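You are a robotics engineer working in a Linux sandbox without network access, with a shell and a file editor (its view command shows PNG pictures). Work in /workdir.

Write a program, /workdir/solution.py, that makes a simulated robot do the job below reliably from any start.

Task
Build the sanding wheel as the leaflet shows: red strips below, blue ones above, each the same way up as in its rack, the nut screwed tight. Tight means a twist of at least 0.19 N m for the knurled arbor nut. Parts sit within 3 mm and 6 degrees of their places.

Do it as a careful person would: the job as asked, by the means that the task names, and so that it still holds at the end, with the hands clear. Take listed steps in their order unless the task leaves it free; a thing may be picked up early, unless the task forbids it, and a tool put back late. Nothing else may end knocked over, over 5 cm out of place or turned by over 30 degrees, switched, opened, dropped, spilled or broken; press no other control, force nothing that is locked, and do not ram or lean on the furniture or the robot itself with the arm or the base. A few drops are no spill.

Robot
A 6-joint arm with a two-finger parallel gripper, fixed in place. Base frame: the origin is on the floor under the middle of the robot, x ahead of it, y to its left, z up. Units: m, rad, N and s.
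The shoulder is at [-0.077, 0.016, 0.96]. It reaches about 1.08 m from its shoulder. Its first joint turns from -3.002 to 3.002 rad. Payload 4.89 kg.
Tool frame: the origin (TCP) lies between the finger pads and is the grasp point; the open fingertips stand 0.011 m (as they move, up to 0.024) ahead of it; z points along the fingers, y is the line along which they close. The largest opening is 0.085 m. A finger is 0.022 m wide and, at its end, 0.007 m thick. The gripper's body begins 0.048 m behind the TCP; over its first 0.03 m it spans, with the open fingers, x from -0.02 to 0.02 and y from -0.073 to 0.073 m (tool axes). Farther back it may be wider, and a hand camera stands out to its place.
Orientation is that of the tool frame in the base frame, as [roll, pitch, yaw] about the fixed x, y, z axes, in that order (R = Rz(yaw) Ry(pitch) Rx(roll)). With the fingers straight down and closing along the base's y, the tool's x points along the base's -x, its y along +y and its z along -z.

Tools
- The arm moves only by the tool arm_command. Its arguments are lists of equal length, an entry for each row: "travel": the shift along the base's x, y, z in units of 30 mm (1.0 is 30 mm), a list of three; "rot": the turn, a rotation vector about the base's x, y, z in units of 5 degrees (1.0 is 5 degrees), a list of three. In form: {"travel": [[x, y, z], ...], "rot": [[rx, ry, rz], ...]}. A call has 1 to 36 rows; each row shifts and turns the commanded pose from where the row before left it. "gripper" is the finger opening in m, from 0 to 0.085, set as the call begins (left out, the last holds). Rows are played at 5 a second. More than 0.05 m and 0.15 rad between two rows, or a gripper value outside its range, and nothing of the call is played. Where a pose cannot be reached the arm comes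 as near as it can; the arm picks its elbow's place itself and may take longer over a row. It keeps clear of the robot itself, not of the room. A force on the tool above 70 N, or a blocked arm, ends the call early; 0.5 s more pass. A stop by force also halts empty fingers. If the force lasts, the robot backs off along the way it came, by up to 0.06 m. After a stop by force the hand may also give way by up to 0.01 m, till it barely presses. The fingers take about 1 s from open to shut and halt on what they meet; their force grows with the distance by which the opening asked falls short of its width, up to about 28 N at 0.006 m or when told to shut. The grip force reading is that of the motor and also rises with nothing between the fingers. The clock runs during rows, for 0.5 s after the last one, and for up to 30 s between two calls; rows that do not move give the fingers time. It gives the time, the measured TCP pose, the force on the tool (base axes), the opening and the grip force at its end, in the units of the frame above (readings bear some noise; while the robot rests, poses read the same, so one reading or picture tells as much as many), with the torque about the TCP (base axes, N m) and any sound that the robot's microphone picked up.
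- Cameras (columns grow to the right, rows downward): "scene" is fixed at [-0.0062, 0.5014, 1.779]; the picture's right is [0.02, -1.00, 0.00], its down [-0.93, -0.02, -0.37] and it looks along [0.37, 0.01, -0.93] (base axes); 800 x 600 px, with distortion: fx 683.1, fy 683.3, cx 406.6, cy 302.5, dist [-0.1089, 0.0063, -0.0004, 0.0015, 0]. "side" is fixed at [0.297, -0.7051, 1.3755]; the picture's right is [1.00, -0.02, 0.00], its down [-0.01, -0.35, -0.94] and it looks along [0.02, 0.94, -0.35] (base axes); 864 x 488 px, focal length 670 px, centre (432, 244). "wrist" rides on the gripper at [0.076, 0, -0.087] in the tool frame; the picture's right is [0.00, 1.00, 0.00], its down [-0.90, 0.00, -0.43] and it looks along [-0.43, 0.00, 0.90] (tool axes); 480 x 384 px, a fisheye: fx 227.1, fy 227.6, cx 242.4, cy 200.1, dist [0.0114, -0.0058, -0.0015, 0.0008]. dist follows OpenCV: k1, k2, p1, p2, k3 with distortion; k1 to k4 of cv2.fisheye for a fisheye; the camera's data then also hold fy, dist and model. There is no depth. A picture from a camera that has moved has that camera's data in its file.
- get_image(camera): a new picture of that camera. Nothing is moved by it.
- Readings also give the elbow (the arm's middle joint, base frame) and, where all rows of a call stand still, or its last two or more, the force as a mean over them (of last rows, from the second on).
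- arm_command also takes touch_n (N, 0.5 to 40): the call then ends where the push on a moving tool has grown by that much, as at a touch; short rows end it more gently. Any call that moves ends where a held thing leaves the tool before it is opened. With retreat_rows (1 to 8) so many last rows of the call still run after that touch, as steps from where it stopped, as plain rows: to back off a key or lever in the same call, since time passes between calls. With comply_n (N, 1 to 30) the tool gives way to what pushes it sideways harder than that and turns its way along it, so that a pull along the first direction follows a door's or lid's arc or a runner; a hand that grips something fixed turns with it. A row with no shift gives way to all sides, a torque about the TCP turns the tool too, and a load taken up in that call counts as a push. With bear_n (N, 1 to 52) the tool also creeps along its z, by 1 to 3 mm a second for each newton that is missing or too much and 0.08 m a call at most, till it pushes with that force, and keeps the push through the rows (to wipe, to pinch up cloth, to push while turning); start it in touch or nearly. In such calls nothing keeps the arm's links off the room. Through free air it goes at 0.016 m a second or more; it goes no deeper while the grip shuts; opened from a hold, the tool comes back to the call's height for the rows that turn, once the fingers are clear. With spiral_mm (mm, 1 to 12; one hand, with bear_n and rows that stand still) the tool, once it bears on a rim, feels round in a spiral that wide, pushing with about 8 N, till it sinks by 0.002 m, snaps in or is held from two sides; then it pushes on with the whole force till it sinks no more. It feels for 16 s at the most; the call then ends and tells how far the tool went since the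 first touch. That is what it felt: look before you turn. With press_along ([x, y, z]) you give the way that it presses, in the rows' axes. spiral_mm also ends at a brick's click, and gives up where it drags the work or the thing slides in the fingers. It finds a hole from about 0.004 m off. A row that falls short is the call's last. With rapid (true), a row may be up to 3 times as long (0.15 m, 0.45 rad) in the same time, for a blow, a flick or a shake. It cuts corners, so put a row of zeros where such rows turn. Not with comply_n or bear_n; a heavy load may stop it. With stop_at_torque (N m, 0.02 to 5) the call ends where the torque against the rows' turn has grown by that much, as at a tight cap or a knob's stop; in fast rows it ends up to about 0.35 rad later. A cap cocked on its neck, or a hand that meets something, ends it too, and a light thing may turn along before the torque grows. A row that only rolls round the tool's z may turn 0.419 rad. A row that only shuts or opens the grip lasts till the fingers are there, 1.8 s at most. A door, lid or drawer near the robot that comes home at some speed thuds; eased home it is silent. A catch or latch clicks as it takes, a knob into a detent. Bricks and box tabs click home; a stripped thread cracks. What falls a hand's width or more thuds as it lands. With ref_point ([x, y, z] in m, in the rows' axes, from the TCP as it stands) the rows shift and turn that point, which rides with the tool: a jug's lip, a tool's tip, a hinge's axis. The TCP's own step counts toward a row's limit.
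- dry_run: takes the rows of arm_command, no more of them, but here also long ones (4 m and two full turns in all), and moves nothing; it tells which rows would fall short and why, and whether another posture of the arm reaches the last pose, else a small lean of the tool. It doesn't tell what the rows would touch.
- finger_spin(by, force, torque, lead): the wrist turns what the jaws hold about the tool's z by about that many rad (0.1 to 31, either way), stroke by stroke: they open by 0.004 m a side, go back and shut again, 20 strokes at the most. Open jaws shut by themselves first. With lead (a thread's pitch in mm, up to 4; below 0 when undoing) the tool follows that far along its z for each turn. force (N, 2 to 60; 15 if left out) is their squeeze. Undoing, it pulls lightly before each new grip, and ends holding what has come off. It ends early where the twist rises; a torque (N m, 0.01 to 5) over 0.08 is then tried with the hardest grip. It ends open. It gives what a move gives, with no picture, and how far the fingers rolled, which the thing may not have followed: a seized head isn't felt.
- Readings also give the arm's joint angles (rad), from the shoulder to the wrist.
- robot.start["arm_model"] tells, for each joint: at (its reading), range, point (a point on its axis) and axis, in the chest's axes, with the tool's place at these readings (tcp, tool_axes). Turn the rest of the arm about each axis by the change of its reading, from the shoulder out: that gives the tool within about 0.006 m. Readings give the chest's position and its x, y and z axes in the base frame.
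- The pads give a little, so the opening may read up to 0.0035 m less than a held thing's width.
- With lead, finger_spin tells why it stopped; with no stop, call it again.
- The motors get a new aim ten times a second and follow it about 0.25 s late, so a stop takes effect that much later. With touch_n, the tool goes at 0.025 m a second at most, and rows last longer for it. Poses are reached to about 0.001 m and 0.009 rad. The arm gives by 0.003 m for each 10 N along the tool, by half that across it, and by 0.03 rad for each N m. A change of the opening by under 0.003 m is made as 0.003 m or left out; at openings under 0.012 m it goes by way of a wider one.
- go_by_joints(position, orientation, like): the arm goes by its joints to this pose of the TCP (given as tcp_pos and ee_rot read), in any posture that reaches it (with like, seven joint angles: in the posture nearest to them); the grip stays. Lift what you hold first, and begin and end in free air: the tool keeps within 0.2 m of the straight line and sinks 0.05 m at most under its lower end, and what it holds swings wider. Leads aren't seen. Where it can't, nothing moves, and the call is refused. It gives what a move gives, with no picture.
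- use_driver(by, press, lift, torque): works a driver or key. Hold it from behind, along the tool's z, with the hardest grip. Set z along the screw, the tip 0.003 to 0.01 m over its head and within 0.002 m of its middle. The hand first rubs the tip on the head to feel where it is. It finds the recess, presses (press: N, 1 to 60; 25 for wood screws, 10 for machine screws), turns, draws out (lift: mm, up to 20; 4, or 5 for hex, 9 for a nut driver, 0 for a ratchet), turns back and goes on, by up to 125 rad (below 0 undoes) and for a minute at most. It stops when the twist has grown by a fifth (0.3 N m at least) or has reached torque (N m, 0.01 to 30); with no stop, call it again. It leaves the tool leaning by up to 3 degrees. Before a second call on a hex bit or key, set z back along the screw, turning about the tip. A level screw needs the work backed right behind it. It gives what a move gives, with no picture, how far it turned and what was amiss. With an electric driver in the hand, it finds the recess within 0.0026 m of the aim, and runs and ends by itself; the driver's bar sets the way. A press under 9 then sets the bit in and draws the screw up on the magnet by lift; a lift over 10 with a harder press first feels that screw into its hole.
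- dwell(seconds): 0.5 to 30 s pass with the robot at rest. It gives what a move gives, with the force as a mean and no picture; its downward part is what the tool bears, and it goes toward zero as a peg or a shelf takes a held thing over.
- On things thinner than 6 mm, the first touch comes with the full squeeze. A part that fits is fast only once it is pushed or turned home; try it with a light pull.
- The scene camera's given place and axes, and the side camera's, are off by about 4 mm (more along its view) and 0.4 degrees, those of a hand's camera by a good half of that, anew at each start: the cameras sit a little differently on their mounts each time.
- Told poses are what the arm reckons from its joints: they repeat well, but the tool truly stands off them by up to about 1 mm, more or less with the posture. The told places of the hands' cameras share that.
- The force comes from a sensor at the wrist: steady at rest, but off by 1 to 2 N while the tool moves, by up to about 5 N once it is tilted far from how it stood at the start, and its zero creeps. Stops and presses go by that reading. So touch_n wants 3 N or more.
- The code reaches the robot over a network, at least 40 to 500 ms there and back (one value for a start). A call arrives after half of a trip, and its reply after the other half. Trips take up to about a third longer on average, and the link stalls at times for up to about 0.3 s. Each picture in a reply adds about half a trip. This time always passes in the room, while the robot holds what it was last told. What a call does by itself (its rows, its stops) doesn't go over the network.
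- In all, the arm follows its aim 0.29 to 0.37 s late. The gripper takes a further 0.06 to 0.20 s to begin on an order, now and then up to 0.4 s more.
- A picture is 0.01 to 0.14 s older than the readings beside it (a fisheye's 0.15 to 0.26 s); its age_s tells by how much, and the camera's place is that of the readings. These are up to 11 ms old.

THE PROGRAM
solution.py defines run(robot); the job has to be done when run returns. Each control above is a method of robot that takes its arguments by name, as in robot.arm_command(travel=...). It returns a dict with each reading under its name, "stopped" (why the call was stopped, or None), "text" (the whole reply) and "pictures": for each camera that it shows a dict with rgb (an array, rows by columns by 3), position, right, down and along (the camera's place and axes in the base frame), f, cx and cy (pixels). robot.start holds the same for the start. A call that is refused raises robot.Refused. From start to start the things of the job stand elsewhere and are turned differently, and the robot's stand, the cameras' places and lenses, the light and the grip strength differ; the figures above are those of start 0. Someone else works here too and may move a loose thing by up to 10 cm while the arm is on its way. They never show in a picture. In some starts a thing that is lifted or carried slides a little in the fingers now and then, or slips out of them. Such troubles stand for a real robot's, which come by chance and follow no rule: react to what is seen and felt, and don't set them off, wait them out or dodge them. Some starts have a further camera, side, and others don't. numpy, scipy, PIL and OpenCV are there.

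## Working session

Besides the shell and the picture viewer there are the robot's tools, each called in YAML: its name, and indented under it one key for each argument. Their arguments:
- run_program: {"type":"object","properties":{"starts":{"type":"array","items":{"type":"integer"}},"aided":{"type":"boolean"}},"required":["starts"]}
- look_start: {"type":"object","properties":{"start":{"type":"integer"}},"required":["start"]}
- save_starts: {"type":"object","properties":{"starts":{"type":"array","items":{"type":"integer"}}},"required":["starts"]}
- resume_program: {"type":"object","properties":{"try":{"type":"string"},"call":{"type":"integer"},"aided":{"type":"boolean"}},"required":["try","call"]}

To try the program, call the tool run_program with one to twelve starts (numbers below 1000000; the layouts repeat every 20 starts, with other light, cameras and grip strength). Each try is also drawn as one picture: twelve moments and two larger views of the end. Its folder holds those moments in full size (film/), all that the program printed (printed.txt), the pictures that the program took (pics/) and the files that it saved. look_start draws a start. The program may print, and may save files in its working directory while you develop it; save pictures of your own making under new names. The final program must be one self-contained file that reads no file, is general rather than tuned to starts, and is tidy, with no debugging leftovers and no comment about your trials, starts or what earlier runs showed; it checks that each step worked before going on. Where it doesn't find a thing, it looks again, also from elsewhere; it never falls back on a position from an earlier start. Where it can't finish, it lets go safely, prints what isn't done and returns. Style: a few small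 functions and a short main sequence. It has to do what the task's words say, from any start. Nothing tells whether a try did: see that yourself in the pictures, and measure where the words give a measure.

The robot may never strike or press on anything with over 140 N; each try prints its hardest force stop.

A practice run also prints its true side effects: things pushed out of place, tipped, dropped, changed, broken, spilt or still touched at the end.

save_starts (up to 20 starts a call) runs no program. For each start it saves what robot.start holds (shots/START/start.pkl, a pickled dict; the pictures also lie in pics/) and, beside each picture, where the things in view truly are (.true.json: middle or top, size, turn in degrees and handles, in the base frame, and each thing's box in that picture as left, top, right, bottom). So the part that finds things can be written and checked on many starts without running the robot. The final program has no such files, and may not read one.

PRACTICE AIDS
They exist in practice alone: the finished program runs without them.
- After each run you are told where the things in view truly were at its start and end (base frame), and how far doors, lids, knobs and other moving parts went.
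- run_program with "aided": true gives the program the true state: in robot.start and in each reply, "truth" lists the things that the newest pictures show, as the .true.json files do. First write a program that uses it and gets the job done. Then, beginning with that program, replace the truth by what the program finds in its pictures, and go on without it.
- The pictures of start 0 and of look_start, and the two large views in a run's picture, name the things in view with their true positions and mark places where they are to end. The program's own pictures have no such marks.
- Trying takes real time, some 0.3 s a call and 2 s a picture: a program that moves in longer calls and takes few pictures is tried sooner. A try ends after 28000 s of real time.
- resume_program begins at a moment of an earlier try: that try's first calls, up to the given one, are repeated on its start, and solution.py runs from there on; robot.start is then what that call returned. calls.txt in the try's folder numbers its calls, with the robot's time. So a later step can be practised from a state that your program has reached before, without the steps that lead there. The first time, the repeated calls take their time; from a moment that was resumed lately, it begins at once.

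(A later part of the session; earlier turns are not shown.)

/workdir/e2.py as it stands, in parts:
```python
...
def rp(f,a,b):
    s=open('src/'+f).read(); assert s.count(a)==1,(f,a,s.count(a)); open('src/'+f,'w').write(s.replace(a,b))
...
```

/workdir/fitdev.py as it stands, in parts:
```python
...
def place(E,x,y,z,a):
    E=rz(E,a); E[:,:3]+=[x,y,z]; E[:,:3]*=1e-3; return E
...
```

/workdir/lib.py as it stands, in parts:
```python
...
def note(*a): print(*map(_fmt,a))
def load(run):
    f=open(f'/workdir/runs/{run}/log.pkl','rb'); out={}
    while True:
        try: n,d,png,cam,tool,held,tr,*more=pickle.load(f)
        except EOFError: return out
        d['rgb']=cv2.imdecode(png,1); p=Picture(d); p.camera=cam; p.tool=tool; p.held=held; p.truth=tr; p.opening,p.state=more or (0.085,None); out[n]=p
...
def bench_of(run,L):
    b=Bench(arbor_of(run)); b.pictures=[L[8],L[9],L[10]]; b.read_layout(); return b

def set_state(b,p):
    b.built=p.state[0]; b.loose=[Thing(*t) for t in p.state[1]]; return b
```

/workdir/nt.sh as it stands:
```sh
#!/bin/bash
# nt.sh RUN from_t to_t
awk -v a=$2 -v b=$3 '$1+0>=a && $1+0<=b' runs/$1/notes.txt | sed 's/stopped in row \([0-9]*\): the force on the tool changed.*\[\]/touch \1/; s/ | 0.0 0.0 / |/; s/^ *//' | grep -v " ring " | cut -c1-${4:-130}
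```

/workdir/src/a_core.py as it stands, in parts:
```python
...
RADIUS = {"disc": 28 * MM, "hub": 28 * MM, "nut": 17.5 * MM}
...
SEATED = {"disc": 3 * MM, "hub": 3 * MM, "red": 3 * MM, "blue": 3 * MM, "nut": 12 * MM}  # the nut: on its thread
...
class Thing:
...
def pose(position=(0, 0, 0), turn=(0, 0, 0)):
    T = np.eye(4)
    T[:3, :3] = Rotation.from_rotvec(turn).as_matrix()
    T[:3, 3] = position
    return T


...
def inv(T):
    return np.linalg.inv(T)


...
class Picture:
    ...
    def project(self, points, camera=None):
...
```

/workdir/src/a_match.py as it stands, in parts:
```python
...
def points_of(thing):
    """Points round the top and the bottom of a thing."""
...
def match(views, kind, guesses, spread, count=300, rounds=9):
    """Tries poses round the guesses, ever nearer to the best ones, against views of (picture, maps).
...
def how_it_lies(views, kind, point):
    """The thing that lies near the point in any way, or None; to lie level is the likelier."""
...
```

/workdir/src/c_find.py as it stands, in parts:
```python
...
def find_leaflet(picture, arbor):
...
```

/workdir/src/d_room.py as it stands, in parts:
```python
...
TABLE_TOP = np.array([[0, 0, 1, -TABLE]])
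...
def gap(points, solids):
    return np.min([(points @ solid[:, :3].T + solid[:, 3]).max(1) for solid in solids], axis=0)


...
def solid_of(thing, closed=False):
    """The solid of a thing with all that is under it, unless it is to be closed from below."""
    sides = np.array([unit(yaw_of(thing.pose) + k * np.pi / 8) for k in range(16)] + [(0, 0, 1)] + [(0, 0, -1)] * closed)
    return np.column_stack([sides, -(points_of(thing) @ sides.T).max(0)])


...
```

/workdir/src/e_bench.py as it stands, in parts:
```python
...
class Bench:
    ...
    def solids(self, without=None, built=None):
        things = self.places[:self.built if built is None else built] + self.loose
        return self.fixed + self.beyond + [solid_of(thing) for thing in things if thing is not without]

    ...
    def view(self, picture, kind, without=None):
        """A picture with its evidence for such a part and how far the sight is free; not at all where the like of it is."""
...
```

View /workdir/v/a.png

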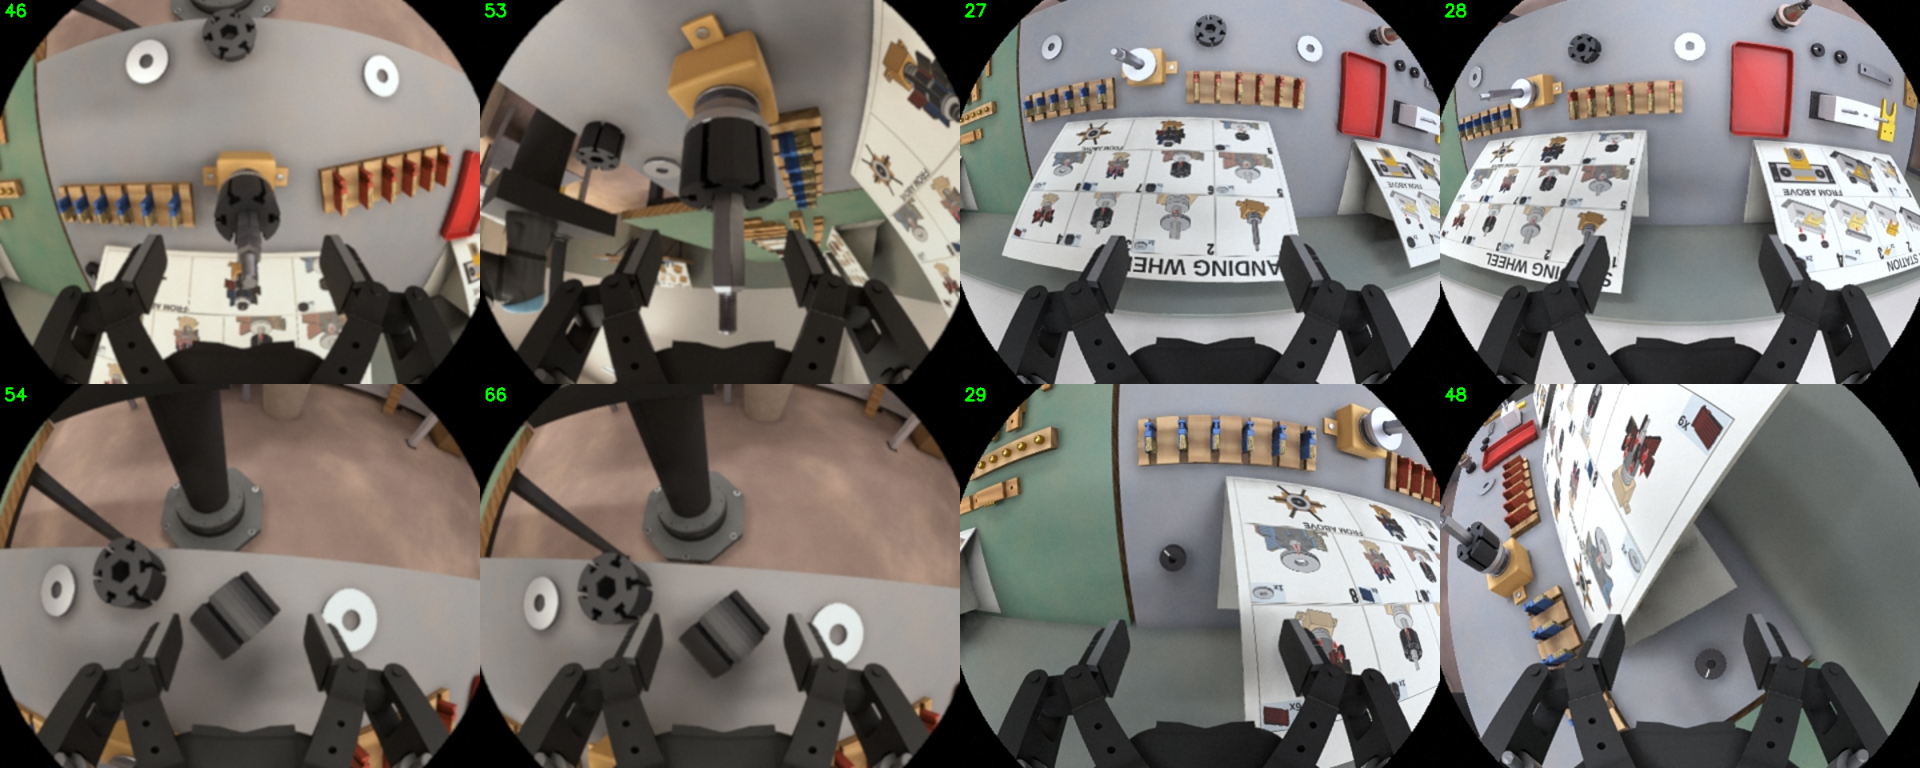

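```bash
cd /workdir && ./nt.sh 029_start53 132 172 | grep -v "still in" | cut -c1-140; cat > t49.py <<'E'
exec(open('/workdir/lib.py').read())
run='029_start53'; L=load(run); b=set_state(bench_of(run,L),L[29]); note([t.kind for t in b.loose if t.kind in RADIUS], inv(b.arbor)@find_leaflet(L[8],b.arbor))
T=pose((.657,.463,.848)); T[:3,:3]=Rotation.from_euler('xyz',(90,0,-19),degrees=True).as_matrix()
ims=[]
for n in (22,24,25,26,27,29):
    p,m=b.view(L[n],'hub'); im=p.data['rgb'].copy(); im[m[...,2]==0]//=3; im[(m[...,1]>.3)&(m[...,2]>0),0]=255
    for u in p.project(points_of(Thing('hub',T))): cv2.circle(im,tuple(np.int32(u)),1,(0,255,0),-1)
    ims.append(im)
cv2.imwrite('v/a.png',np.vstack([np.hstack(ims[:3]),np.hstack(ims[3:])])[...,::-1])
E
python3 t49.py
```

```text
132 p21   reply  ['heard:thud'] F [0.3, -0.7, 0.9] w 0.000
132 p21 say  the hub part was dropped.
162 p28 clue hub 0.282 [214.0, 226.0, 5.0]
162 p28 clue hub 0.270 [220.0, 202.0, 45.0]
162 p28 clue hub 0.244 [220.0, 202.0, 95.0]
162 p28 clue hub 0.244 [214.0, 274.0, 5.0]
171 p29 fits [657.2 463.5 848.8 | 90.0 0.0 -19.7] [30, 45, 45, 30, 43, 46, 31, 52, 48, 32, 50, 48]
171 p29 lies hub 0.882 [657.2 463.5 848.8 | 90.0 0.0 -19.7]
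171 p29 STEP 1 hub
['disc', 'disc', 'hub', 'nut'] [-22.6 96.7 0.0 | 0.0 0.0 -2.1]
```

View /workdir/v/a.png

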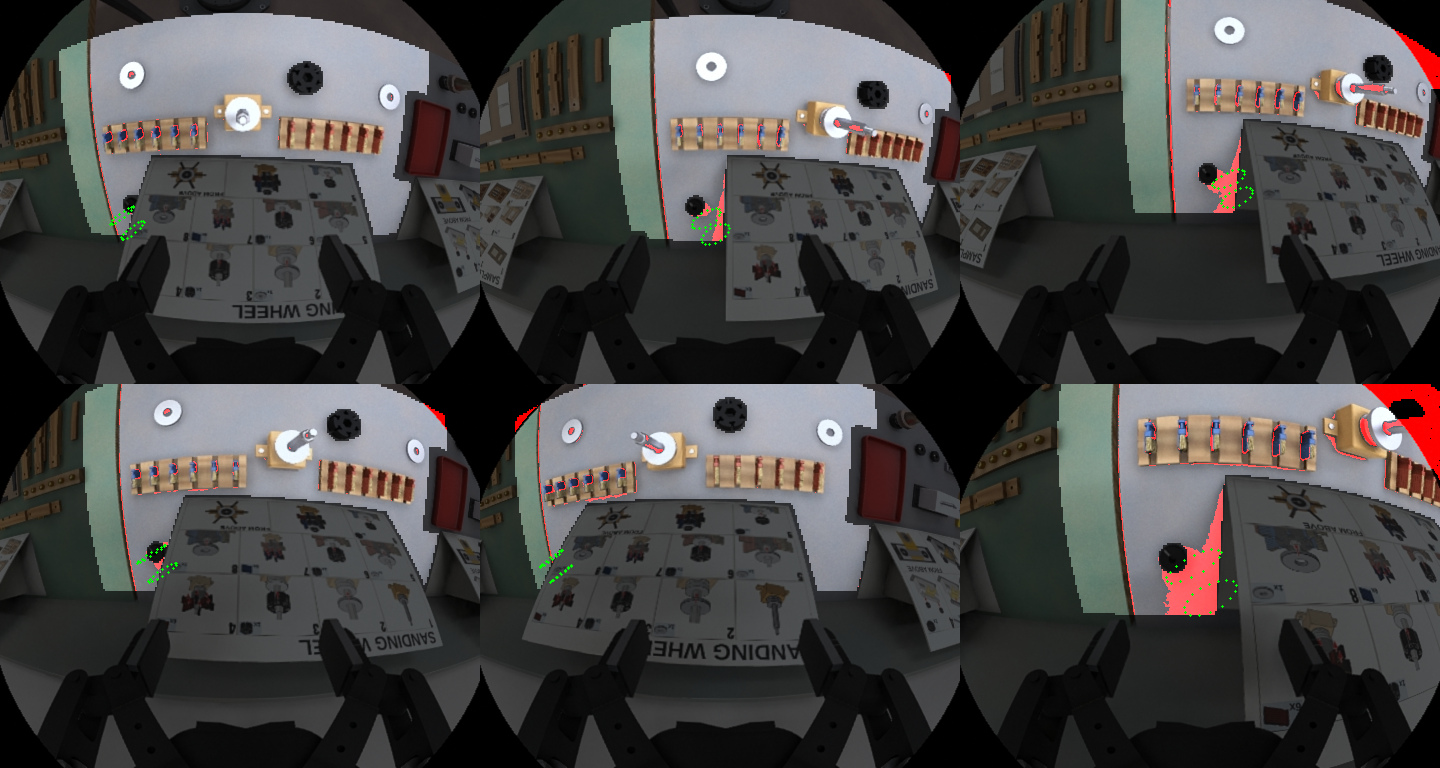

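```bash
cd /workdir && cat > e9.py <<'E'
exec(open('/workdir/e2.py').read())
rp('e_bench.py','''    def missing(self, kind):''','''    def over_support(self, points):
        """How far each point is from the nearest thing on which a part can lie."""
        return gap(points, [TABLE_TOP] + self.fixed + [solid_of(t) for t in self.places[:self.built] + self.loose])

    def missing(self, kind):''')
rp('e_bench.py','points[gap(points, self.solids() + [TABLE_TOP]) < 0.028]','points[self.over_support(points) < 0.028]')
rp('e_bench.py','''            seen *= match(views, kind, [T], np.zeros(6), rounds=1)[1] > -0.15
''','''            likeness = match(views, kind, [T], np.zeros(6), rounds=1)[1]
            seen = (seen + 0.2 * max(likeness, 0)) * (likeness > -0.15)
''')
rp('e_bench.py','note("on arbor", kind, seen, match(views, kind, [T], np.zeros(6), rounds=1)[1],','note("on arbor", kind, seen, likeness,')
rp('f_moves.py','''    if T is not None and T[2, 3] < place.pose[2, 3] + SEATED[kind]:
        bench.built += 1
    elif thing := how_it_lies([bench.view(p, kind) for p in pictures], kind, point) if T is None else Thing(kind, T):
        bench.loose.append(thing)
''','''    thing = how_it_lies([bench.view(p, kind) for p in pictures], kind, point) if T is None else Thing(kind, T)
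    if T is not None and T[2, 3] < place.pose[2, 3] + SEATED[kind]:
        bench.built += 1
    elif thing and bench.over_support(np.vstack([points_of(thing), thing.middle])).min() < 0.012:
        bench.loose.append(thing)
''')
E
python3 e9.py; ./build.sh; grep -h "on arbor" runs/02[5689]*/notes.txt | awk '{printf "%s %.1f %.1f\n",$5,$6,$7}' | sort | uniq -c | awk '$3<0.6' | paste - - - - - -
```

```text
1422 solution.py
      3 disc 0.0 -0.2	      6 disc 0.0 -0.3	      1 disc 0.0 -0.5	     17 disc 0.0 -0.7	      2 disc 0.4 0.0	     13 disc 0.5 0.0
      1 hub 0.0 -0.2	      1 hub 0.0 -0.4	      1 hub 0.5 0.6	      1 hub 0.5 0.7	      1 hub 0.5 0.8	      2 nut 0.3 0.8
      5 nut 0.4 0.9					
```

run_program:
  starts: [58,56,70,73,49,40,42,44,55,59]
  aided: true

```text
start 58: the program ran to its end; ended at 1590 s after 1025 calls; force stops 0; side effects: none; picture: runs/030_start58/film.png
truly, at the start (base frame, m): flange disc middle [0.563, 0.133, 0.744], turned 174.0 degrees; flange disc middle [0.475, 0.265, 0.744], turned -148.0 degrees; flange disc middle [0.47, -0.03, 0.744], turned -20.0 degrees; slotted hub middle [0.572, -0.05, 0.758], turned 32.0 degrees; long sanding strip middle [0.588, 0.396, 0.763], turned 14.0 degrees; long sanding strip middle [0.598, 0.36, 0.763], turned 14.0 degrees; long sanding strip middle [0.607, 0.323, 0.763], turned 14.0 degrees; long sanding strip middle [0.616, 0.286, 0.763], turned 14.0 degrees; long sanding strip middle [0.626, 0.249, 0.763], turned 14.0 degrees; long sanding strip middle [0.635, 0.212, 0.763], turned 14.0 degrees; slotted hub middle [0.451, 0.071, 0.758], turned 44.0 degrees; short sanding strip middle [0.66, 0.0, 0.763], turned 0.0 degrees; short sanding strip middle [0.66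, -0.038, 0.763], turned 0.0 degrees; short sanding strip middle [0.66, -0.076, 0.763], turned 0.0 degrees; short sanding strip middle [0.66, -0.114, 0.763], turned 0.0 degrees; short sanding strip middle [0.66, -0.152, 0.763], turned 0.0 degrees
truly, at the end (base frame, m): flange disc middle [0.62, 0.09, 0.814], turned -13.0 degrees; flange disc middle [0.62, 0.09, 0.902], turned 167.0 degrees; flange disc middle [0.62, 0.091, 0.858], turned -2.0 degrees; slotted hub middle [0.62, 0.09, 0.836], turned 29.0 degrees; long sanding strip middle [0.583, 0.112, 0.835], turned 149.0 degrees; long sanding strip middle [0.621, 0.133, 0.835], turned 89.0 degrees; long sanding strip middle [0.658, 0.111, 0.835], turned 29.0 degrees; long sanding strip middle [0.583, 0.069, 0.835], turned -151.0 degrees; long sanding strip middle [0.657, 0.068, 0.835], turned -31.0 degrees; long sanding strip middle [0.619, 0.047, 0.835], turned -91.0 degrees; slotted hub middle [0.62, 0.09, 0.88], turned -28.0 degrees; short sanding strip middle [0.589, 0.071, 0.879], turned -148.0 degrees; short sanding strip middle [0.619, 0.126, 0.879], turned 92.0 degrees; short sanding strip middle [0.588, 0.107, 0.879], turned 152.0 degrees; short sanding strip middle [0.651, 0.109, 0.879], turned 32.0 degrees; short sanding strip middle [0.652, 0.073, 0.879], turned -28.0 degrees
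 1580 p198 SAY The wheel is built and the nut is tight.

start 56: the program ran to its end; ended at 1110 s after 596 calls; force stops 0; side effects: none; picture: runs/030_start56/film.png
truly, at the start (base frame, m): flange disc middle [0.232, 0.803, 0.744], turned 159.0 degrees; flange disc middle [0.287, 0.632, 0.744], turned -135.0 degrees; flange disc middle [0.487, 0.496, 0.744], turned -105.0 degrees; slotted hub middle [0.345, 0.588, 0.758], turned -136.0 degrees; long sanding strip middle [0.334, 0.825, 0.763], turned 48.0 degrees; long sanding strip middle [0.362, 0.8, 0.763], turned 48.0 degrees; long sanding strip middle [0.39, 0.774, 0.763], turned 48.0 degrees; long sanding strip middle [0.418, 0.749, 0.763], turned 48.0 degrees; long sanding strip middle [0.447, 0.724, 0.763], turned 48.0 degrees; long sanding strip middle [0.475, 0.698, 0.763], turned 48.0 degrees; slotted hub middle [0.57, 0.44, 0.758], turned 63.0 degrees; short sanding strip middle [0.572, 0.591, 0.763], turned 42.0 degrees; short sanding strip middle [0.598, 0.563, 0.763], turned 42.0 degrees; short sanding strip middle [0.623, 0.535, 0.763], turned 42.0 degrees; short sanding strip middle [0.649, 0.507, 0.763], turned 42.0 degrees; short sanding strip middle [0.674, 0.478, 0.763], turned 42.0 degrees
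truly, at the end (base frame, m): flange disc middle [0.481, 0.608, 0.902], turned 159.0 degrees; flange disc middle [0.481, 0.608, 0.858], turned -180.0 degrees; flange disc middle [0.481, 0.608, 0.814], turned -16.0 degrees; slotted hub middle [0.481, 0.608, 0.836], turned -165.0 degrees; long sanding strip middle [0.451, 0.639, 0.835], turned 135.0 degrees; long sanding strip middle [0.492, 0.65, 0.835], turned 75.0 degrees; long sanding strip middle [0.523, 0.619, 0.835], turned 15.0 degrees; long sanding strip middle [0.469, 0.567, 0.835], turned -105.0 degrees; long sanding strip middle [0.511, 0.578, 0.835], turned -45.0 degrees; long sanding strip middle [0.439, 0.598, 0.835], turned -165.0 degrees; slotted hub middle [0.481, 0.608, 0.88], turned 133.0 degrees; short sanding strip middle [0.505, 0.582, 0.879], turned -46.0 degrees; short sanding strip middle [0.456, 0.635, 0.879], turned 133.0 degrees; short sanding strip middle [0.445, 0.6, 0.879], turned -167.0 degrees; short sanding strip middle [0.491, 0.643, 0.879], turned 73.0 degrees; short sanding strip middle [0.47, 0.574, 0.879], turned -106.0 degrees
 1100 p114 SAY The wheel is built and the nut is tight.

start 70: the program ran to its end; ended at 885 s after 470 calls; force stops 0; side effects: none; picture: runs/030_start70/film.png
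truly, at the start (base frame, m): flange disc middle [0.356, 0.537, 0.744], turned 100.0 degrees; flange disc middle [0.276, 0.628, 0.744], turned -40.0 degrees; flange disc middle [0.48, 0.506, 0.744], turned 57.0 degrees; slotted hub middle [0.601, 0.582, 0.758], turned 133.0 degrees; long sanding strip middle [0.335, 0.735, 0.763], turned 57.0 degrees; long sanding strip middle [0.367, 0.715, 0.763], turned 57.0 degrees; long sanding strip middle [0.399, 0.694, 0.763], turned 57.0 degrees; long sanding strip middle [0.431, 0.674, 0.763], turned 57.0 degrees; long sanding strip middle [0.463, 0.653, 0.763], turned 57.0 degrees; long sanding strip middle [0.495, 0.633, 0.763], turned 57.0 degrees; slotted hub middle [0.602, 0.443, 0.758], turned 143.0 degrees; short sanding strip middle [0.661, 0.518, 0.763], turned 46.0 degrees; short sanding strip middle [0.689, 0.491, 0.763], turned 46.0 degrees; short sanding strip middle [0.717, 0.465, 0.763], turned 46.0 degrees; short sanding strip middle [0.744, 0.439, 0.763], turned 46.0 degrees; short sanding strip middle [0.772, 0.413, 0.763], turned 46.0 degrees
truly, at the end (base frame, m): flange disc middle [0.551, 0.537, 0.858], turned 125.0 degrees; flange disc middle [0.552, 0.538, 0.902], turned -27.0 degrees; flange disc middle [0.552, 0.538, 0.814], turned -96.0 degrees; slotted hub middle [0.551, 0.538, 0.88], turned 76.0 degrees; long sanding strip middle [0.524, 0.57, 0.835], turned 130.0 degrees; long sanding strip middle [0.509, 0.53, 0.835], turned -170.0 degrees; long sanding strip middle [0.566, 0.578, 0.835], turned 70.0 degrees; long sanding strip middle [0.537, 0.497, 0.835], turned -110.0 degrees; long sanding strip middle [0.594, 0.545, 0.835], turned 10.0 degrees; long sanding strip middle [0.58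, 0.505, 0.835], turned -50.0 degrees; slotted hub middle [0.552, 0.537, 0.836], turned 130.0 degrees; short sanding strip middle [0.561, 0.573, 0.879], turned 76.0 degrees; short sanding strip middle [0.526, 0.563, 0.879], turned 136.0 degrees; short sanding strip middle [0.517, 0.528, 0.879], turned -165.0 degrees; short sanding strip middle [0.542, 0.503, 0.879], turned -104.0 degrees; short sanding strip middle [0.586, 0.547, 0.879], turned 15.0 degrees
  876 p104 SAY The wheel is built and the nut is tight.

start 73: the program ran to its end; ended at 1174 s after 624 calls; force stops 0; side effects: none; picture: runs/030_start73/film.png
truly, at the start (base frame, m): flange disc middle [0.18, 0.611, 0.744], turned 115.0 degrees; flange disc middle [0.112, 0.682, 0.744], turned 49.0 degrees; flange disc middle [0.459, 0.281, 0.744], turned -28.0 degrees; slotted hub middle [0.245, 0.535, 0.758], turned -127.0 degrees; long sanding strip middle [0.205, 0.728, 0.763], turned 45.0 degrees; long sanding strip middle [0.232, 0.702, 0.763], turned 45.0 degrees; long sanding strip middle [0.259, 0.675, 0.763], turned 45.0 degrees; long sanding strip middle [0.286, 0.648, 0.763], turned 45.0 degrees; long sanding strip middle [0.313, 0.621, 0.763], turned 45.0 degrees; long sanding strip middle [0.34, 0.594, 0.763], turned 45.0 degrees; slotted hub middle [0.363, 0.37, 0.758], turned -133.0 degrees; short sanding strip middle [0.467, 0.467, 0.763], turned 45.0 degrees; short sanding strip middle [0.494, 0.44, 0.763], turned 45.0 degrees; short sanding strip middle [0.521, 0.413, 0.763], turned 45.0 degrees; short sanding strip middle [0.547, 0.386, 0.763], turned 45.0 degrees; short sanding strip middle [0.574, 0.359, 0.763], turned 45.0 degrees
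truly, at the end (base frame, m): flange disc middle [0.375, 0.502, 0.814], turned 96.0 degrees; flange disc middle [0.375, 0.502, 0.902], turned 159.0 degrees; flange disc middle [0.375, 0.502, 0.858], turned -12.0 degrees; slotted hub middle [0.375, 0.502, 0.836], turned -108.0 degrees; long sanding strip middle [0.346, 0.534, 0.835], turned 132.0 degrees; long sanding strip middle [0.388, 0.543, 0.835], turned 72.0 degrees; long sanding strip middle [0.333, 0.493, 0.835], turned -168.0 degrees; long sanding strip middle [0.417, 0.511, 0.835], turned 12.0 degrees; long sanding strip middle [0.362, 0.461, 0.835], turned -108.0 degrees; long sanding strip middle [0.404, 0.47, 0.835], turned -48.0 degrees; slotted hub middle [0.375, 0.502, 0.88], turned 75.0 degrees; short sanding strip middle [0.383, 0.537, 0.879], turned 77.0 degrees; short sanding strip middle [0.349, 0.526, 0.879], turned 137.0 degrees; short sanding strip middle [0.34, 0.492, 0.879], turned -163.0 degrees; short sanding strip middle [0.366, 0.467, 0.879], turned -105.0 degrees; short sanding strip middle [0.409, 0.512, 0.879], turned 15.0 degrees
 1163 p143 SAY The wheel is built and the nut is tight.

start 49: the program ran to its end; ended at 928 s after 489 calls; force stops 0; side effects: none; picture: runs/030_start49/film.png
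truly, at the start (base frame, m): flange disc middle [0.266, 0.619, 0.744], turned 110.0 degrees; flange disc middle [0.534, 0.341, 0.744], turned -174.0 degrees; flange disc middle [0.588, 0.252, 0.744], turned 73.0 degrees; slotted hub middle [0.362, 0.545, 0.758], turned -62.0 degrees; long sanding strip middle [0.322, 0.737, 0.763], turned 51.0 degrees; long sanding strip middle [0.351, 0.713, 0.763], turned 51.0 degrees; long sanding strip middle [0.381, 0.689, 0.763], turned 51.0 degrees; long sanding strip middle [0.41, 0.665, 0.763], turned 51.0 degrees; long sanding strip middle [0.44, 0.641, 0.763], turned 51.0 degrees; long sanding strip middle [0.469, 0.617, 0.763], turned 51.0 degrees; slotted hub middle [0.246, 0.509, 0.758], turned 104.0 degrees; short sanding strip middle [0.583, 0.439, 0.763], turned 41.0 degrees; short sanding strip middle [0.608, 0.41, 0.763], turned 41.0 degrees; short sanding strip middle [0.633, 0.381, 0.763], turned 41.0 degrees; short sanding strip middle [0.658, 0.352, 0.763], turned 41.0 degrees; short sanding strip middle [0.682, 0.324, 0.763], turned 41.0 degrees
truly, at the end (base frame, m): flange disc middle [0.517, 0.502, 0.902], turned 64.0 degrees; flange disc middle [0.517, 0.503, 0.814], turned -159.0 degrees; flange disc middle [0.517, 0.502, 0.858], turned 73.0 degrees; slotted hub middle [0.516, 0.502, 0.836], turned -107.0 degrees; long sanding strip middle [0.486, 0.533, 0.835], turned 133.0 degrees; long sanding strip middle [0.528, 0.543, 0.835], turned 73.0 degrees; long sanding strip middle [0.474, 0.492, 0.835], turned -167.0 degrees; long sanding strip middle [0.558, 0.512, 0.835], turned 13.0 degrees; long sanding strip middle [0.504, 0.461, 0.835], turned -107.0 degrees; long sanding strip middle [0.546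, 0.471, 0.835], turned -47.0 degrees; slotted hub middle [0.516, 0.502, 0.88], turned 76.0 degrees; short sanding strip middle [0.491, 0.527, 0.879], turned 136.0 degrees; short sanding strip middle [0.482, 0.492, 0.879], turned -164.0 degrees; short sanding strip middle [0.525, 0.537, 0.879], turned 76.0 degrees; short sanding strip middle [0.551, 0.511, 0.879], turned 15.0 degrees; short sanding strip middle [0.507, 0.467, 0.879], turned -104.0 degrees
  920 p110 SAY The wheel is built and the nut is tight.

start 40: the program ran to its end; ended at 581 s after 467 calls; force stops 0; side effects: none; picture: runs/030_start40/film.png
truly, at the start (base frame, m): flange disc middle [0.249, 0.616, 0.744], turned 27.0 degrees; flange disc middle [0.318, 0.532, 0.744], turned 100.0 degrees; flange disc middle [0.37, 0.449, 0.744], turned -15.0 degrees; slotted hub middle [0.112, 0.631, 0.758], turned -23.0 degrees; long sanding strip middle [0.276, 0.728, 0.763], turned 45.0 degrees; long sanding strip middle [0.303, 0.702, 0.763], turned 45.0 degrees; long sanding strip middle [0.33, 0.675, 0.763], turned 45.0 degrees; long sanding strip middle [0.356, 0.648, 0.763], turned 45.0 degrees; long sanding strip middle [0.383, 0.621, 0.763], turned 45.0 degrees; long sanding strip middle [0.41, 0.594, 0.763], turned 45.0 degrees; slotted hub middle [0.462, 0.24, 0.758], turned -13.0 degrees; short sanding strip middle [0.521, 0.459, 0.763], turned 43.0 degrees; short sanding strip middle [0.547, 0.431, 0.763], turned 43.0 degrees; short sanding strip middle [0.573, 0.404, 0.763], turned 43.0 degrees; short sanding strip middle [0.599, 0.376, 0.763], turned 43.0 degrees; short sanding strip middle [0.625, 0.349, 0.763], turned 43.0 degrees
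truly, at the end (base frame, m): flange disc middle [0.446, 0.502, 0.83], turned 14.0 degrees; flange disc middle [0.446, 0.502, 0.822], turned 83.0 degrees; flange disc middle [0.446, 0.502, 0.814], turned 113.0 degrees; slotted hub middle [0.112, 0.631, 0.758], turned -23.0 degrees; long sanding strip middle [0.276, 0.728, 0.763], turned 45.0 degrees; long sanding strip middle [0.303, 0.702, 0.763], turned 45.0 degrees; long sanding strip middle [0.33, 0.675, 0.763], turned 45.0 degrees; long sanding strip middle [0.356, 0.648, 0.763], turned 45.0 degrees; long sanding strip middle [0.383, 0.621, 0.763], turned 45.0 degrees; long sanding strip middle [0.41, 0.594, 0.763], turned 45.0 degrees; slotted hub middle [0.462, 0.24, 0.758], turned -13.0 degrees; short sanding strip middle [0.521, 0.459, 0.763], turned 43.0 degrees; short sanding strip middle [0.547, 0.431, 0.763], turned 43.0 degrees; short sanding strip middle [0.573, 0.404, 0.763], turned 43.0 degrees; short sanding strip middle [0.599, 0.376, 0.763], turned 43.0 degrees; short sanding strip middle [0.625, 0.349, 0.763], turned 43.0 degrees
  573 p104 SAY The wheel is not finished, because no disc part was found. Parts not yet put on: disc, hub

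start 42: the program ran to its end; ended at 910 s after 454 calls; force stops 0; side effects: none; picture: runs/030_start42/film.png
truly, at the start (base frame, m): flange disc middle [0.281, 0.607, 0.744], turned 13.0 degrees; flange disc middle [0.487, 0.4, 0.744], turned -20.0 degrees; flange disc middle [0.645, 0.294, 0.744], turned 35.0 degrees; slotted hub middle [0.383, 0.441, 0.758], turned 132.0 degrees; long sanding strip middle [0.347, 0.728, 0.763], turned 45.0 degrees; long sanding strip middle [0.373, 0.702, 0.763], turned 45.0 degrees; long sanding strip middle [0.4, 0.675, 0.763], turned 45.0 degrees; long sanding strip middle [0.427, 0.648, 0.763], turned 45.0 degrees; long sanding strip middle [0.454, 0.621, 0.763], turned 45.0 degrees; long sanding strip middle [0.481, 0.594, 0.763], turned 45.0 degrees; slotted hub middle [0.407, 0.538, 0.758], turned -41.0 degrees; short sanding strip middle [0.598, 0.468, 0.763], turned 44.0 degrees; short sanding strip middle [0.625, 0.44, 0.763], turned 44.0 degrees; short sanding strip middle [0.651, 0.413, 0.763], turned 44.0 degrees; short sanding strip middle [0.677, 0.385, 0.763], turned 44.0 degrees; short sanding strip middle [0.703, 0.358, 0.763], turned 44.0 degrees
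truly, at the end (base frame, m): flange disc middle [0.516, 0.502, 0.902], turned 28.0 degrees; flange disc middle [0.516, 0.502, 0.814], turned 52.0 degrees; flange disc middle [0.517, 0.502, 0.858], turned 80.0 degrees; slotted hub middle [0.516, 0.502, 0.88], turned 75.0 degrees; long sanding strip middle [0.486, 0.533, 0.835], turned 135.0 degrees; long sanding strip middle [0.527, 0.544, 0.835], turned 75.0 degrees; long sanding strip middle [0.475, 0.491, 0.835], turned -165.0 degrees; long sanding strip middle [0.558, 0.513, 0.835], turned 15.0 degrees; long sanding strip middle [0.505, 0.461, 0.835], turned -105.0 degrees; long sanding strip middle [0.546, 0.472, 0.835], turned -45.0 degrees; slotted hub middle [0.516, 0.502, 0.836], turned -45.0 degrees; short sanding strip middle [0.525, 0.537, 0.879], turned 75.0 degrees; short sanding strip middle [0.49, 0.527, 0.879], turned 135.0 degrees; short sanding strip middle [0.481, 0.493, 0.879], turned -165.0 degrees; short sanding strip middle [0.506, 0.467, 0.879], turned -105.0 degrees; short sanding strip middle [0.55, 0.512, 0.879], turned 15.0 degrees
  901 p104 SAY The wheel is built and the nut is tight.

start 44: the program ran to its end; ended at 1069 s after 457 calls; force stops 0; side effects: none; picture: runs/030_start44/film.png
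truly, at the start (base frame, m): flange disc middle [0.188, 0.578, 0.744], turned 87.0 degrees; flange disc middle [0.321, 0.434, 0.744], turned 123.0 degrees; flange disc middle [0.613, 0.207, 0.744], turned 116.0 degrees; slotted hub middle [0.529, 0.137, 0.758], turned 45.0 degrees; long sanding strip middle [0.236, 0.679, 0.763], turned 48.0 degrees; long sanding strip middle [0.264, 0.654, 0.763], turned 48.0 degrees; long sanding strip middle [0.293, 0.628, 0.763], turned 48.0 degrees; long sanding strip middle [0.321, 0.603, 0.763], turned 48.0 degrees; long sanding strip middle [0.349, 0.577, 0.763], turned 48.0 degrees; long sanding strip middle [0.377, 0.552, 0.763], turned 48.0 degrees; slotted hub middle [0.444, 0.314, 0.758], turned 168.0 degrees; short sanding strip middle [0.538, 0.396, 0.763], turned 45.0 degrees; short sanding strip middle [0.564, 0.369, 0.763], turned 45.0 degrees; short sanding strip middle [0.591, 0.342, 0.763], turned 45.0 degrees; short sanding strip middle [0.618, 0.316, 0.763], turned 45.0 degrees; short sanding strip middle [0.645, 0.289, 0.763], turned 45.0 degrees
truly, at the end (base frame, m): flange disc middle [0.445, 0.432, 0.902], turned 58.0 degrees; flange disc middle [0.446, 0.431, 0.814], turned 75.0 degrees; flange disc middle [0.445, 0.432, 0.858], turned 87.0 degrees; slotted hub middle [0.446, 0.431, 0.88], turned 74.0 degrees; long sanding strip middle [0.415, 0.461, 0.835], turned 135.0 degrees; long sanding strip middle [0.457, 0.473, 0.835], turned 75.0 degrees; long sanding strip middle [0.404, 0.419, 0.835], turned -165.0 degrees; long sanding strip middle [0.487, 0.443, 0.835], turned 15.0 degrees; long sanding strip middle [0.434, 0.39, 0.835], turned -105.0 degrees; long sanding strip middle [0.476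, 0.401, 0.835], turned -45.0 degrees; slotted hub middle [0.446, 0.431, 0.836], turned -165.0 degrees; short sanding strip middle [0.456, 0.466, 0.879], turned 74.0 degrees; short sanding strip middle [0.421, 0.457, 0.879], turned 133.0 degrees; short sanding strip middle [0.411, 0.423, 0.879], turned -166.0 degrees; short sanding strip middle [0.435, 0.397, 0.879], turned -106.0 degrees; short sanding strip middle [0.481, 0.439, 0.879], turned 14.0 degrees
 1056 p106 SAY The wheel is built and the nut is tight.

start 55: the program ran to its end; ended at 1118 s after 591 calls; force stops 0; side effects: none; picture: runs/030_start55/film.png
truly, at the start (base frame, m): flange disc middle [0.263, 0.552, 0.744], turned -72.0 degrees; flange disc middle [0.291, 0.655, 0.744], turned -53.0 degrees; flange disc middle [0.516, 0.316, 0.744], turned 118.0 degrees; slotted hub middle [0.138, 0.717, 0.758], turned 84.0 degrees; long sanding strip middle [0.263, 0.801, 0.763], turned 46.0 degrees; long sanding strip middle [0.29, 0.774, 0.763], turned 46.0 degrees; long sanding strip middle [0.318, 0.748, 0.763], turned 46.0 degrees; long sanding strip middle [0.345, 0.721, 0.763], turned 46.0 degrees; long sanding strip middle [0.372, 0.695, 0.763], turned 46.0 degrees; long sanding strip middle [0.399, 0.668, 0.763], turned 46.0 degrees; slotted hub middle [0.473, 0.484, 0.758], turned -140.0 degrees; short sanding strip middle [0.538, 0.538, 0.763], turned 45.0 degrees; short sanding strip middle [0.564, 0.511, 0.763], turned 45.0 degrees; short sanding strip middle [0.591, 0.484, 0.763], turned 45.0 degrees; short sanding strip middle [0.618, 0.457, 0.763], turned 45.0 degrees; short sanding strip middle [0.645, 0.43, 0.763], turned 45.0 degrees
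truly, at the end (base frame, m): flange disc middle [0.445, 0.573, 0.858], turned -88.0 degrees; flange disc middle [0.446, 0.573, 0.814], turned 172.0 degrees; flange disc middle [0.445, 0.572, 0.902], turned 133.0 degrees; slotted hub middle [0.446, 0.573, 0.88], turned 73.0 degrees; long sanding strip middle [0.415, 0.603, 0.835], turned 134.0 degrees; long sanding strip middle [0.457, 0.614, 0.835], turned 74.0 degrees; long sanding strip middle [0.404, 0.562, 0.835], turned -166.0 degrees; long sanding strip middle [0.487, 0.583, 0.835], turned 14.0 degrees; long sanding strip middle [0.433, 0.531, 0.835], turned -106.0 degrees; long sanding strip middle [0.475, 0.542, 0.835], turned -46.0 degrees; slotted hub middle [0.445, 0.573, 0.836], turned 14.0 degrees; short sanding strip middle [0.411, 0.564, 0.879], turned -167.0 degrees; short sanding strip middle [0.435, 0.538, 0.879], turned -107.0 degrees; short sanding strip middle [0.421, 0.599, 0.879], turned 133.0 degrees; short sanding strip middle [0.456, 0.607, 0.879], turned 73.0 degrees; short sanding strip middle [0.48, 0.581, 0.879], turned 15.0 degrees
 1108 p126 SAY The wheel is built and the nut is tight.

start 59: the program ran to its end; ended at 972 s after 482 calls; force stops 0; side effects: none; picture: runs/030_start59/film.png
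truly, at the start (base frame, m): flange disc middle [0.122, 0.645, 0.744], turned 22.0 degrees; flange disc middle [0.32, 0.522, 0.744], turned 136.0 degrees; flange disc middle [0.491, 0.302, 0.744], turned 33.0 degrees; slotted hub middle [0.175, 0.553, 0.758], turned 48.0 degrees; long sanding strip middle [0.231, 0.746, 0.763], turned 40.0 degrees; long sanding strip middle [0.255, 0.717, 0.763], turned 40.0 degrees; long sanding strip middle [0.28, 0.688, 0.763], turned 40.0 degrees; long sanding strip middle [0.305, 0.659, 0.763], turned 40.0 degrees; long sanding strip middle [0.329, 0.63, 0.763], turned 40.0 degrees; long sanding strip middle [0.354, 0.601, 0.763], turned 40.0 degrees; slotted hub middle [0.447, 0.369, 0.758], turned 139.0 degrees; short sanding strip middle [0.515, 0.459, 0.763], turned 51.0 degrees; short sanding strip middle [0.545, 0.435, 0.763], turned 51.0 degrees; short sanding strip middle [0.574, 0.411, 0.763], turned 51.0 degrees; short sanding strip middle [0.603, 0.387, 0.763], turned 51.0 degrees; short sanding strip middle [0.633, 0.363, 0.763], turned 51.0 degrees
truly, at the end (base frame, m): flange disc middle [0.446, 0.502, 0.902], turned 21.0 degrees; flange disc middle [0.446, 0.502, 0.814], turned 105.0 degrees; flange disc middle [0.446, 0.502, 0.858], turned 76.0 degrees; slotted hub middle [0.446, 0.502, 0.88], turned 14.0 degrees; long sanding strip middle [0.415, 0.533, 0.835], turned 135.0 degrees; long sanding strip middle [0.404, 0.492, 0.835], turned -165.0 degrees; long sanding strip middle [0.457, 0.544, 0.835], turned 75.0 degrees; long sanding strip middle [0.434, 0.461, 0.835], turned -105.0 degrees; long sanding strip middle [0.487, 0.513, 0.835], turned 15.0 degrees; long sanding strip middle [0.475,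 0.472, 0.835], turned -45.0 degrees; slotted hub middle [0.445, 0.502, 0.836], turned 135.0 degrees; short sanding strip middle [0.411, 0.494, 0.879], turned -168.0 degrees; short sanding strip middle [0.456, 0.536, 0.879], turned 73.0 degrees; short sanding strip middle [0.421, 0.529, 0.879], turned 131.0 degrees; short sanding strip middle [0.435, 0.468, 0.879], turned -107.0 degrees; short sanding strip middle [0.481, 0.511, 0.879], turned 17.0 degrees
  961 p112 SAY The wheel is built and the nut is tight.
```

```bash
cd /workdir; ls; wc -l src/*.py; ls -d runs/* tries/* 2>/dev/null | tail -20; cat nt.sh; cat build.sh
```

```text
__pycache__
an.sh
arbors.pkl
benches.pkl
body.py
build.sh
cols.pkl
dev.py
devlib.py
drop.py
e1.py
e2.py
e3.py
e4.py
e5.py
e6.py
e7.py
e8.py
e9.py
ed.py
exp.py
exp_head.py
fitdev.py
geo.py
helds.pkl
lib.py
m1.py
mkdrop.sh
mkexp.py
mkres.py
nt.sh
nuts.pkl
old016.py
over.pkl
pics
runs
shots
solution.py
src
src_021
src_025
src_026
st.pkl
start0
t1.py
t10.py
t11.py
t12.py
t13.py
t14.py
t15.py
t16.py
t17.py
t18.py
t19.py
t2.py
t20.py
t21.py
t22.py
t23.py
t24.py
t25.py
t26.py
t27.py
t28.py
t29.py
t3.py
t30.py
t31.py
t32.py
t33.py
t34.py
t35.py
t36.py
t37.py
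t38.py
t39.py
t4.py
t40.py
t41.py
t42.py
t43.py
t44.py
t45.py
t46.py
t47.py
t48.py
t49.py
t5.py
t50.py
t51.py
t6.py
t7.py
t8.py
t9.py
truth.py
v
vw.py
  330 src/a_core.py
  145 src/a_match.py
  105 src/b_arm.py
  136 src/c_find.py
  146 src/d_room.py
  159 src/e_bench.py
  375 src/f_moves.py
 1396 total
runs/028_start37
runs/028_start38
runs/029_start36
runs/029_start38
runs/029_start41
runs/029_start43
runs/029_start45
runs/029_start47
runs/029_start50
runs/029_start53
runs/030_start40
runs/030_start42
runs/030_start44
runs/030_start49
runs/030_start55
runs/030_start56
runs/030_start58
runs/030_start59
runs/030_start70
runs/030_start73
#!/bin/bash
# nt.sh RUN from_t to_t
awk -v a=$2 -v b=$3 '$1+0>=a && $1+0<=b' runs/$1/notes.txt | sed 's/stopped in row \([0-9]*\): the force on the tool changed.*\[\]/touch \1/; s/ | 0.0 0.0 / |/; s/^ *//' | grep -v " ring " | cut -c1-${4:-130}
#!/bin/bash
cd /workdir
if [ "$1" = final ]; then cat src/[a-z]_*.py | grep -v '#dbg' > solution.py; else cat src/[a-z]_*.py dev.py > solution.py; fi
python3 -m py_compile solution.py && wc -l solution.py
```

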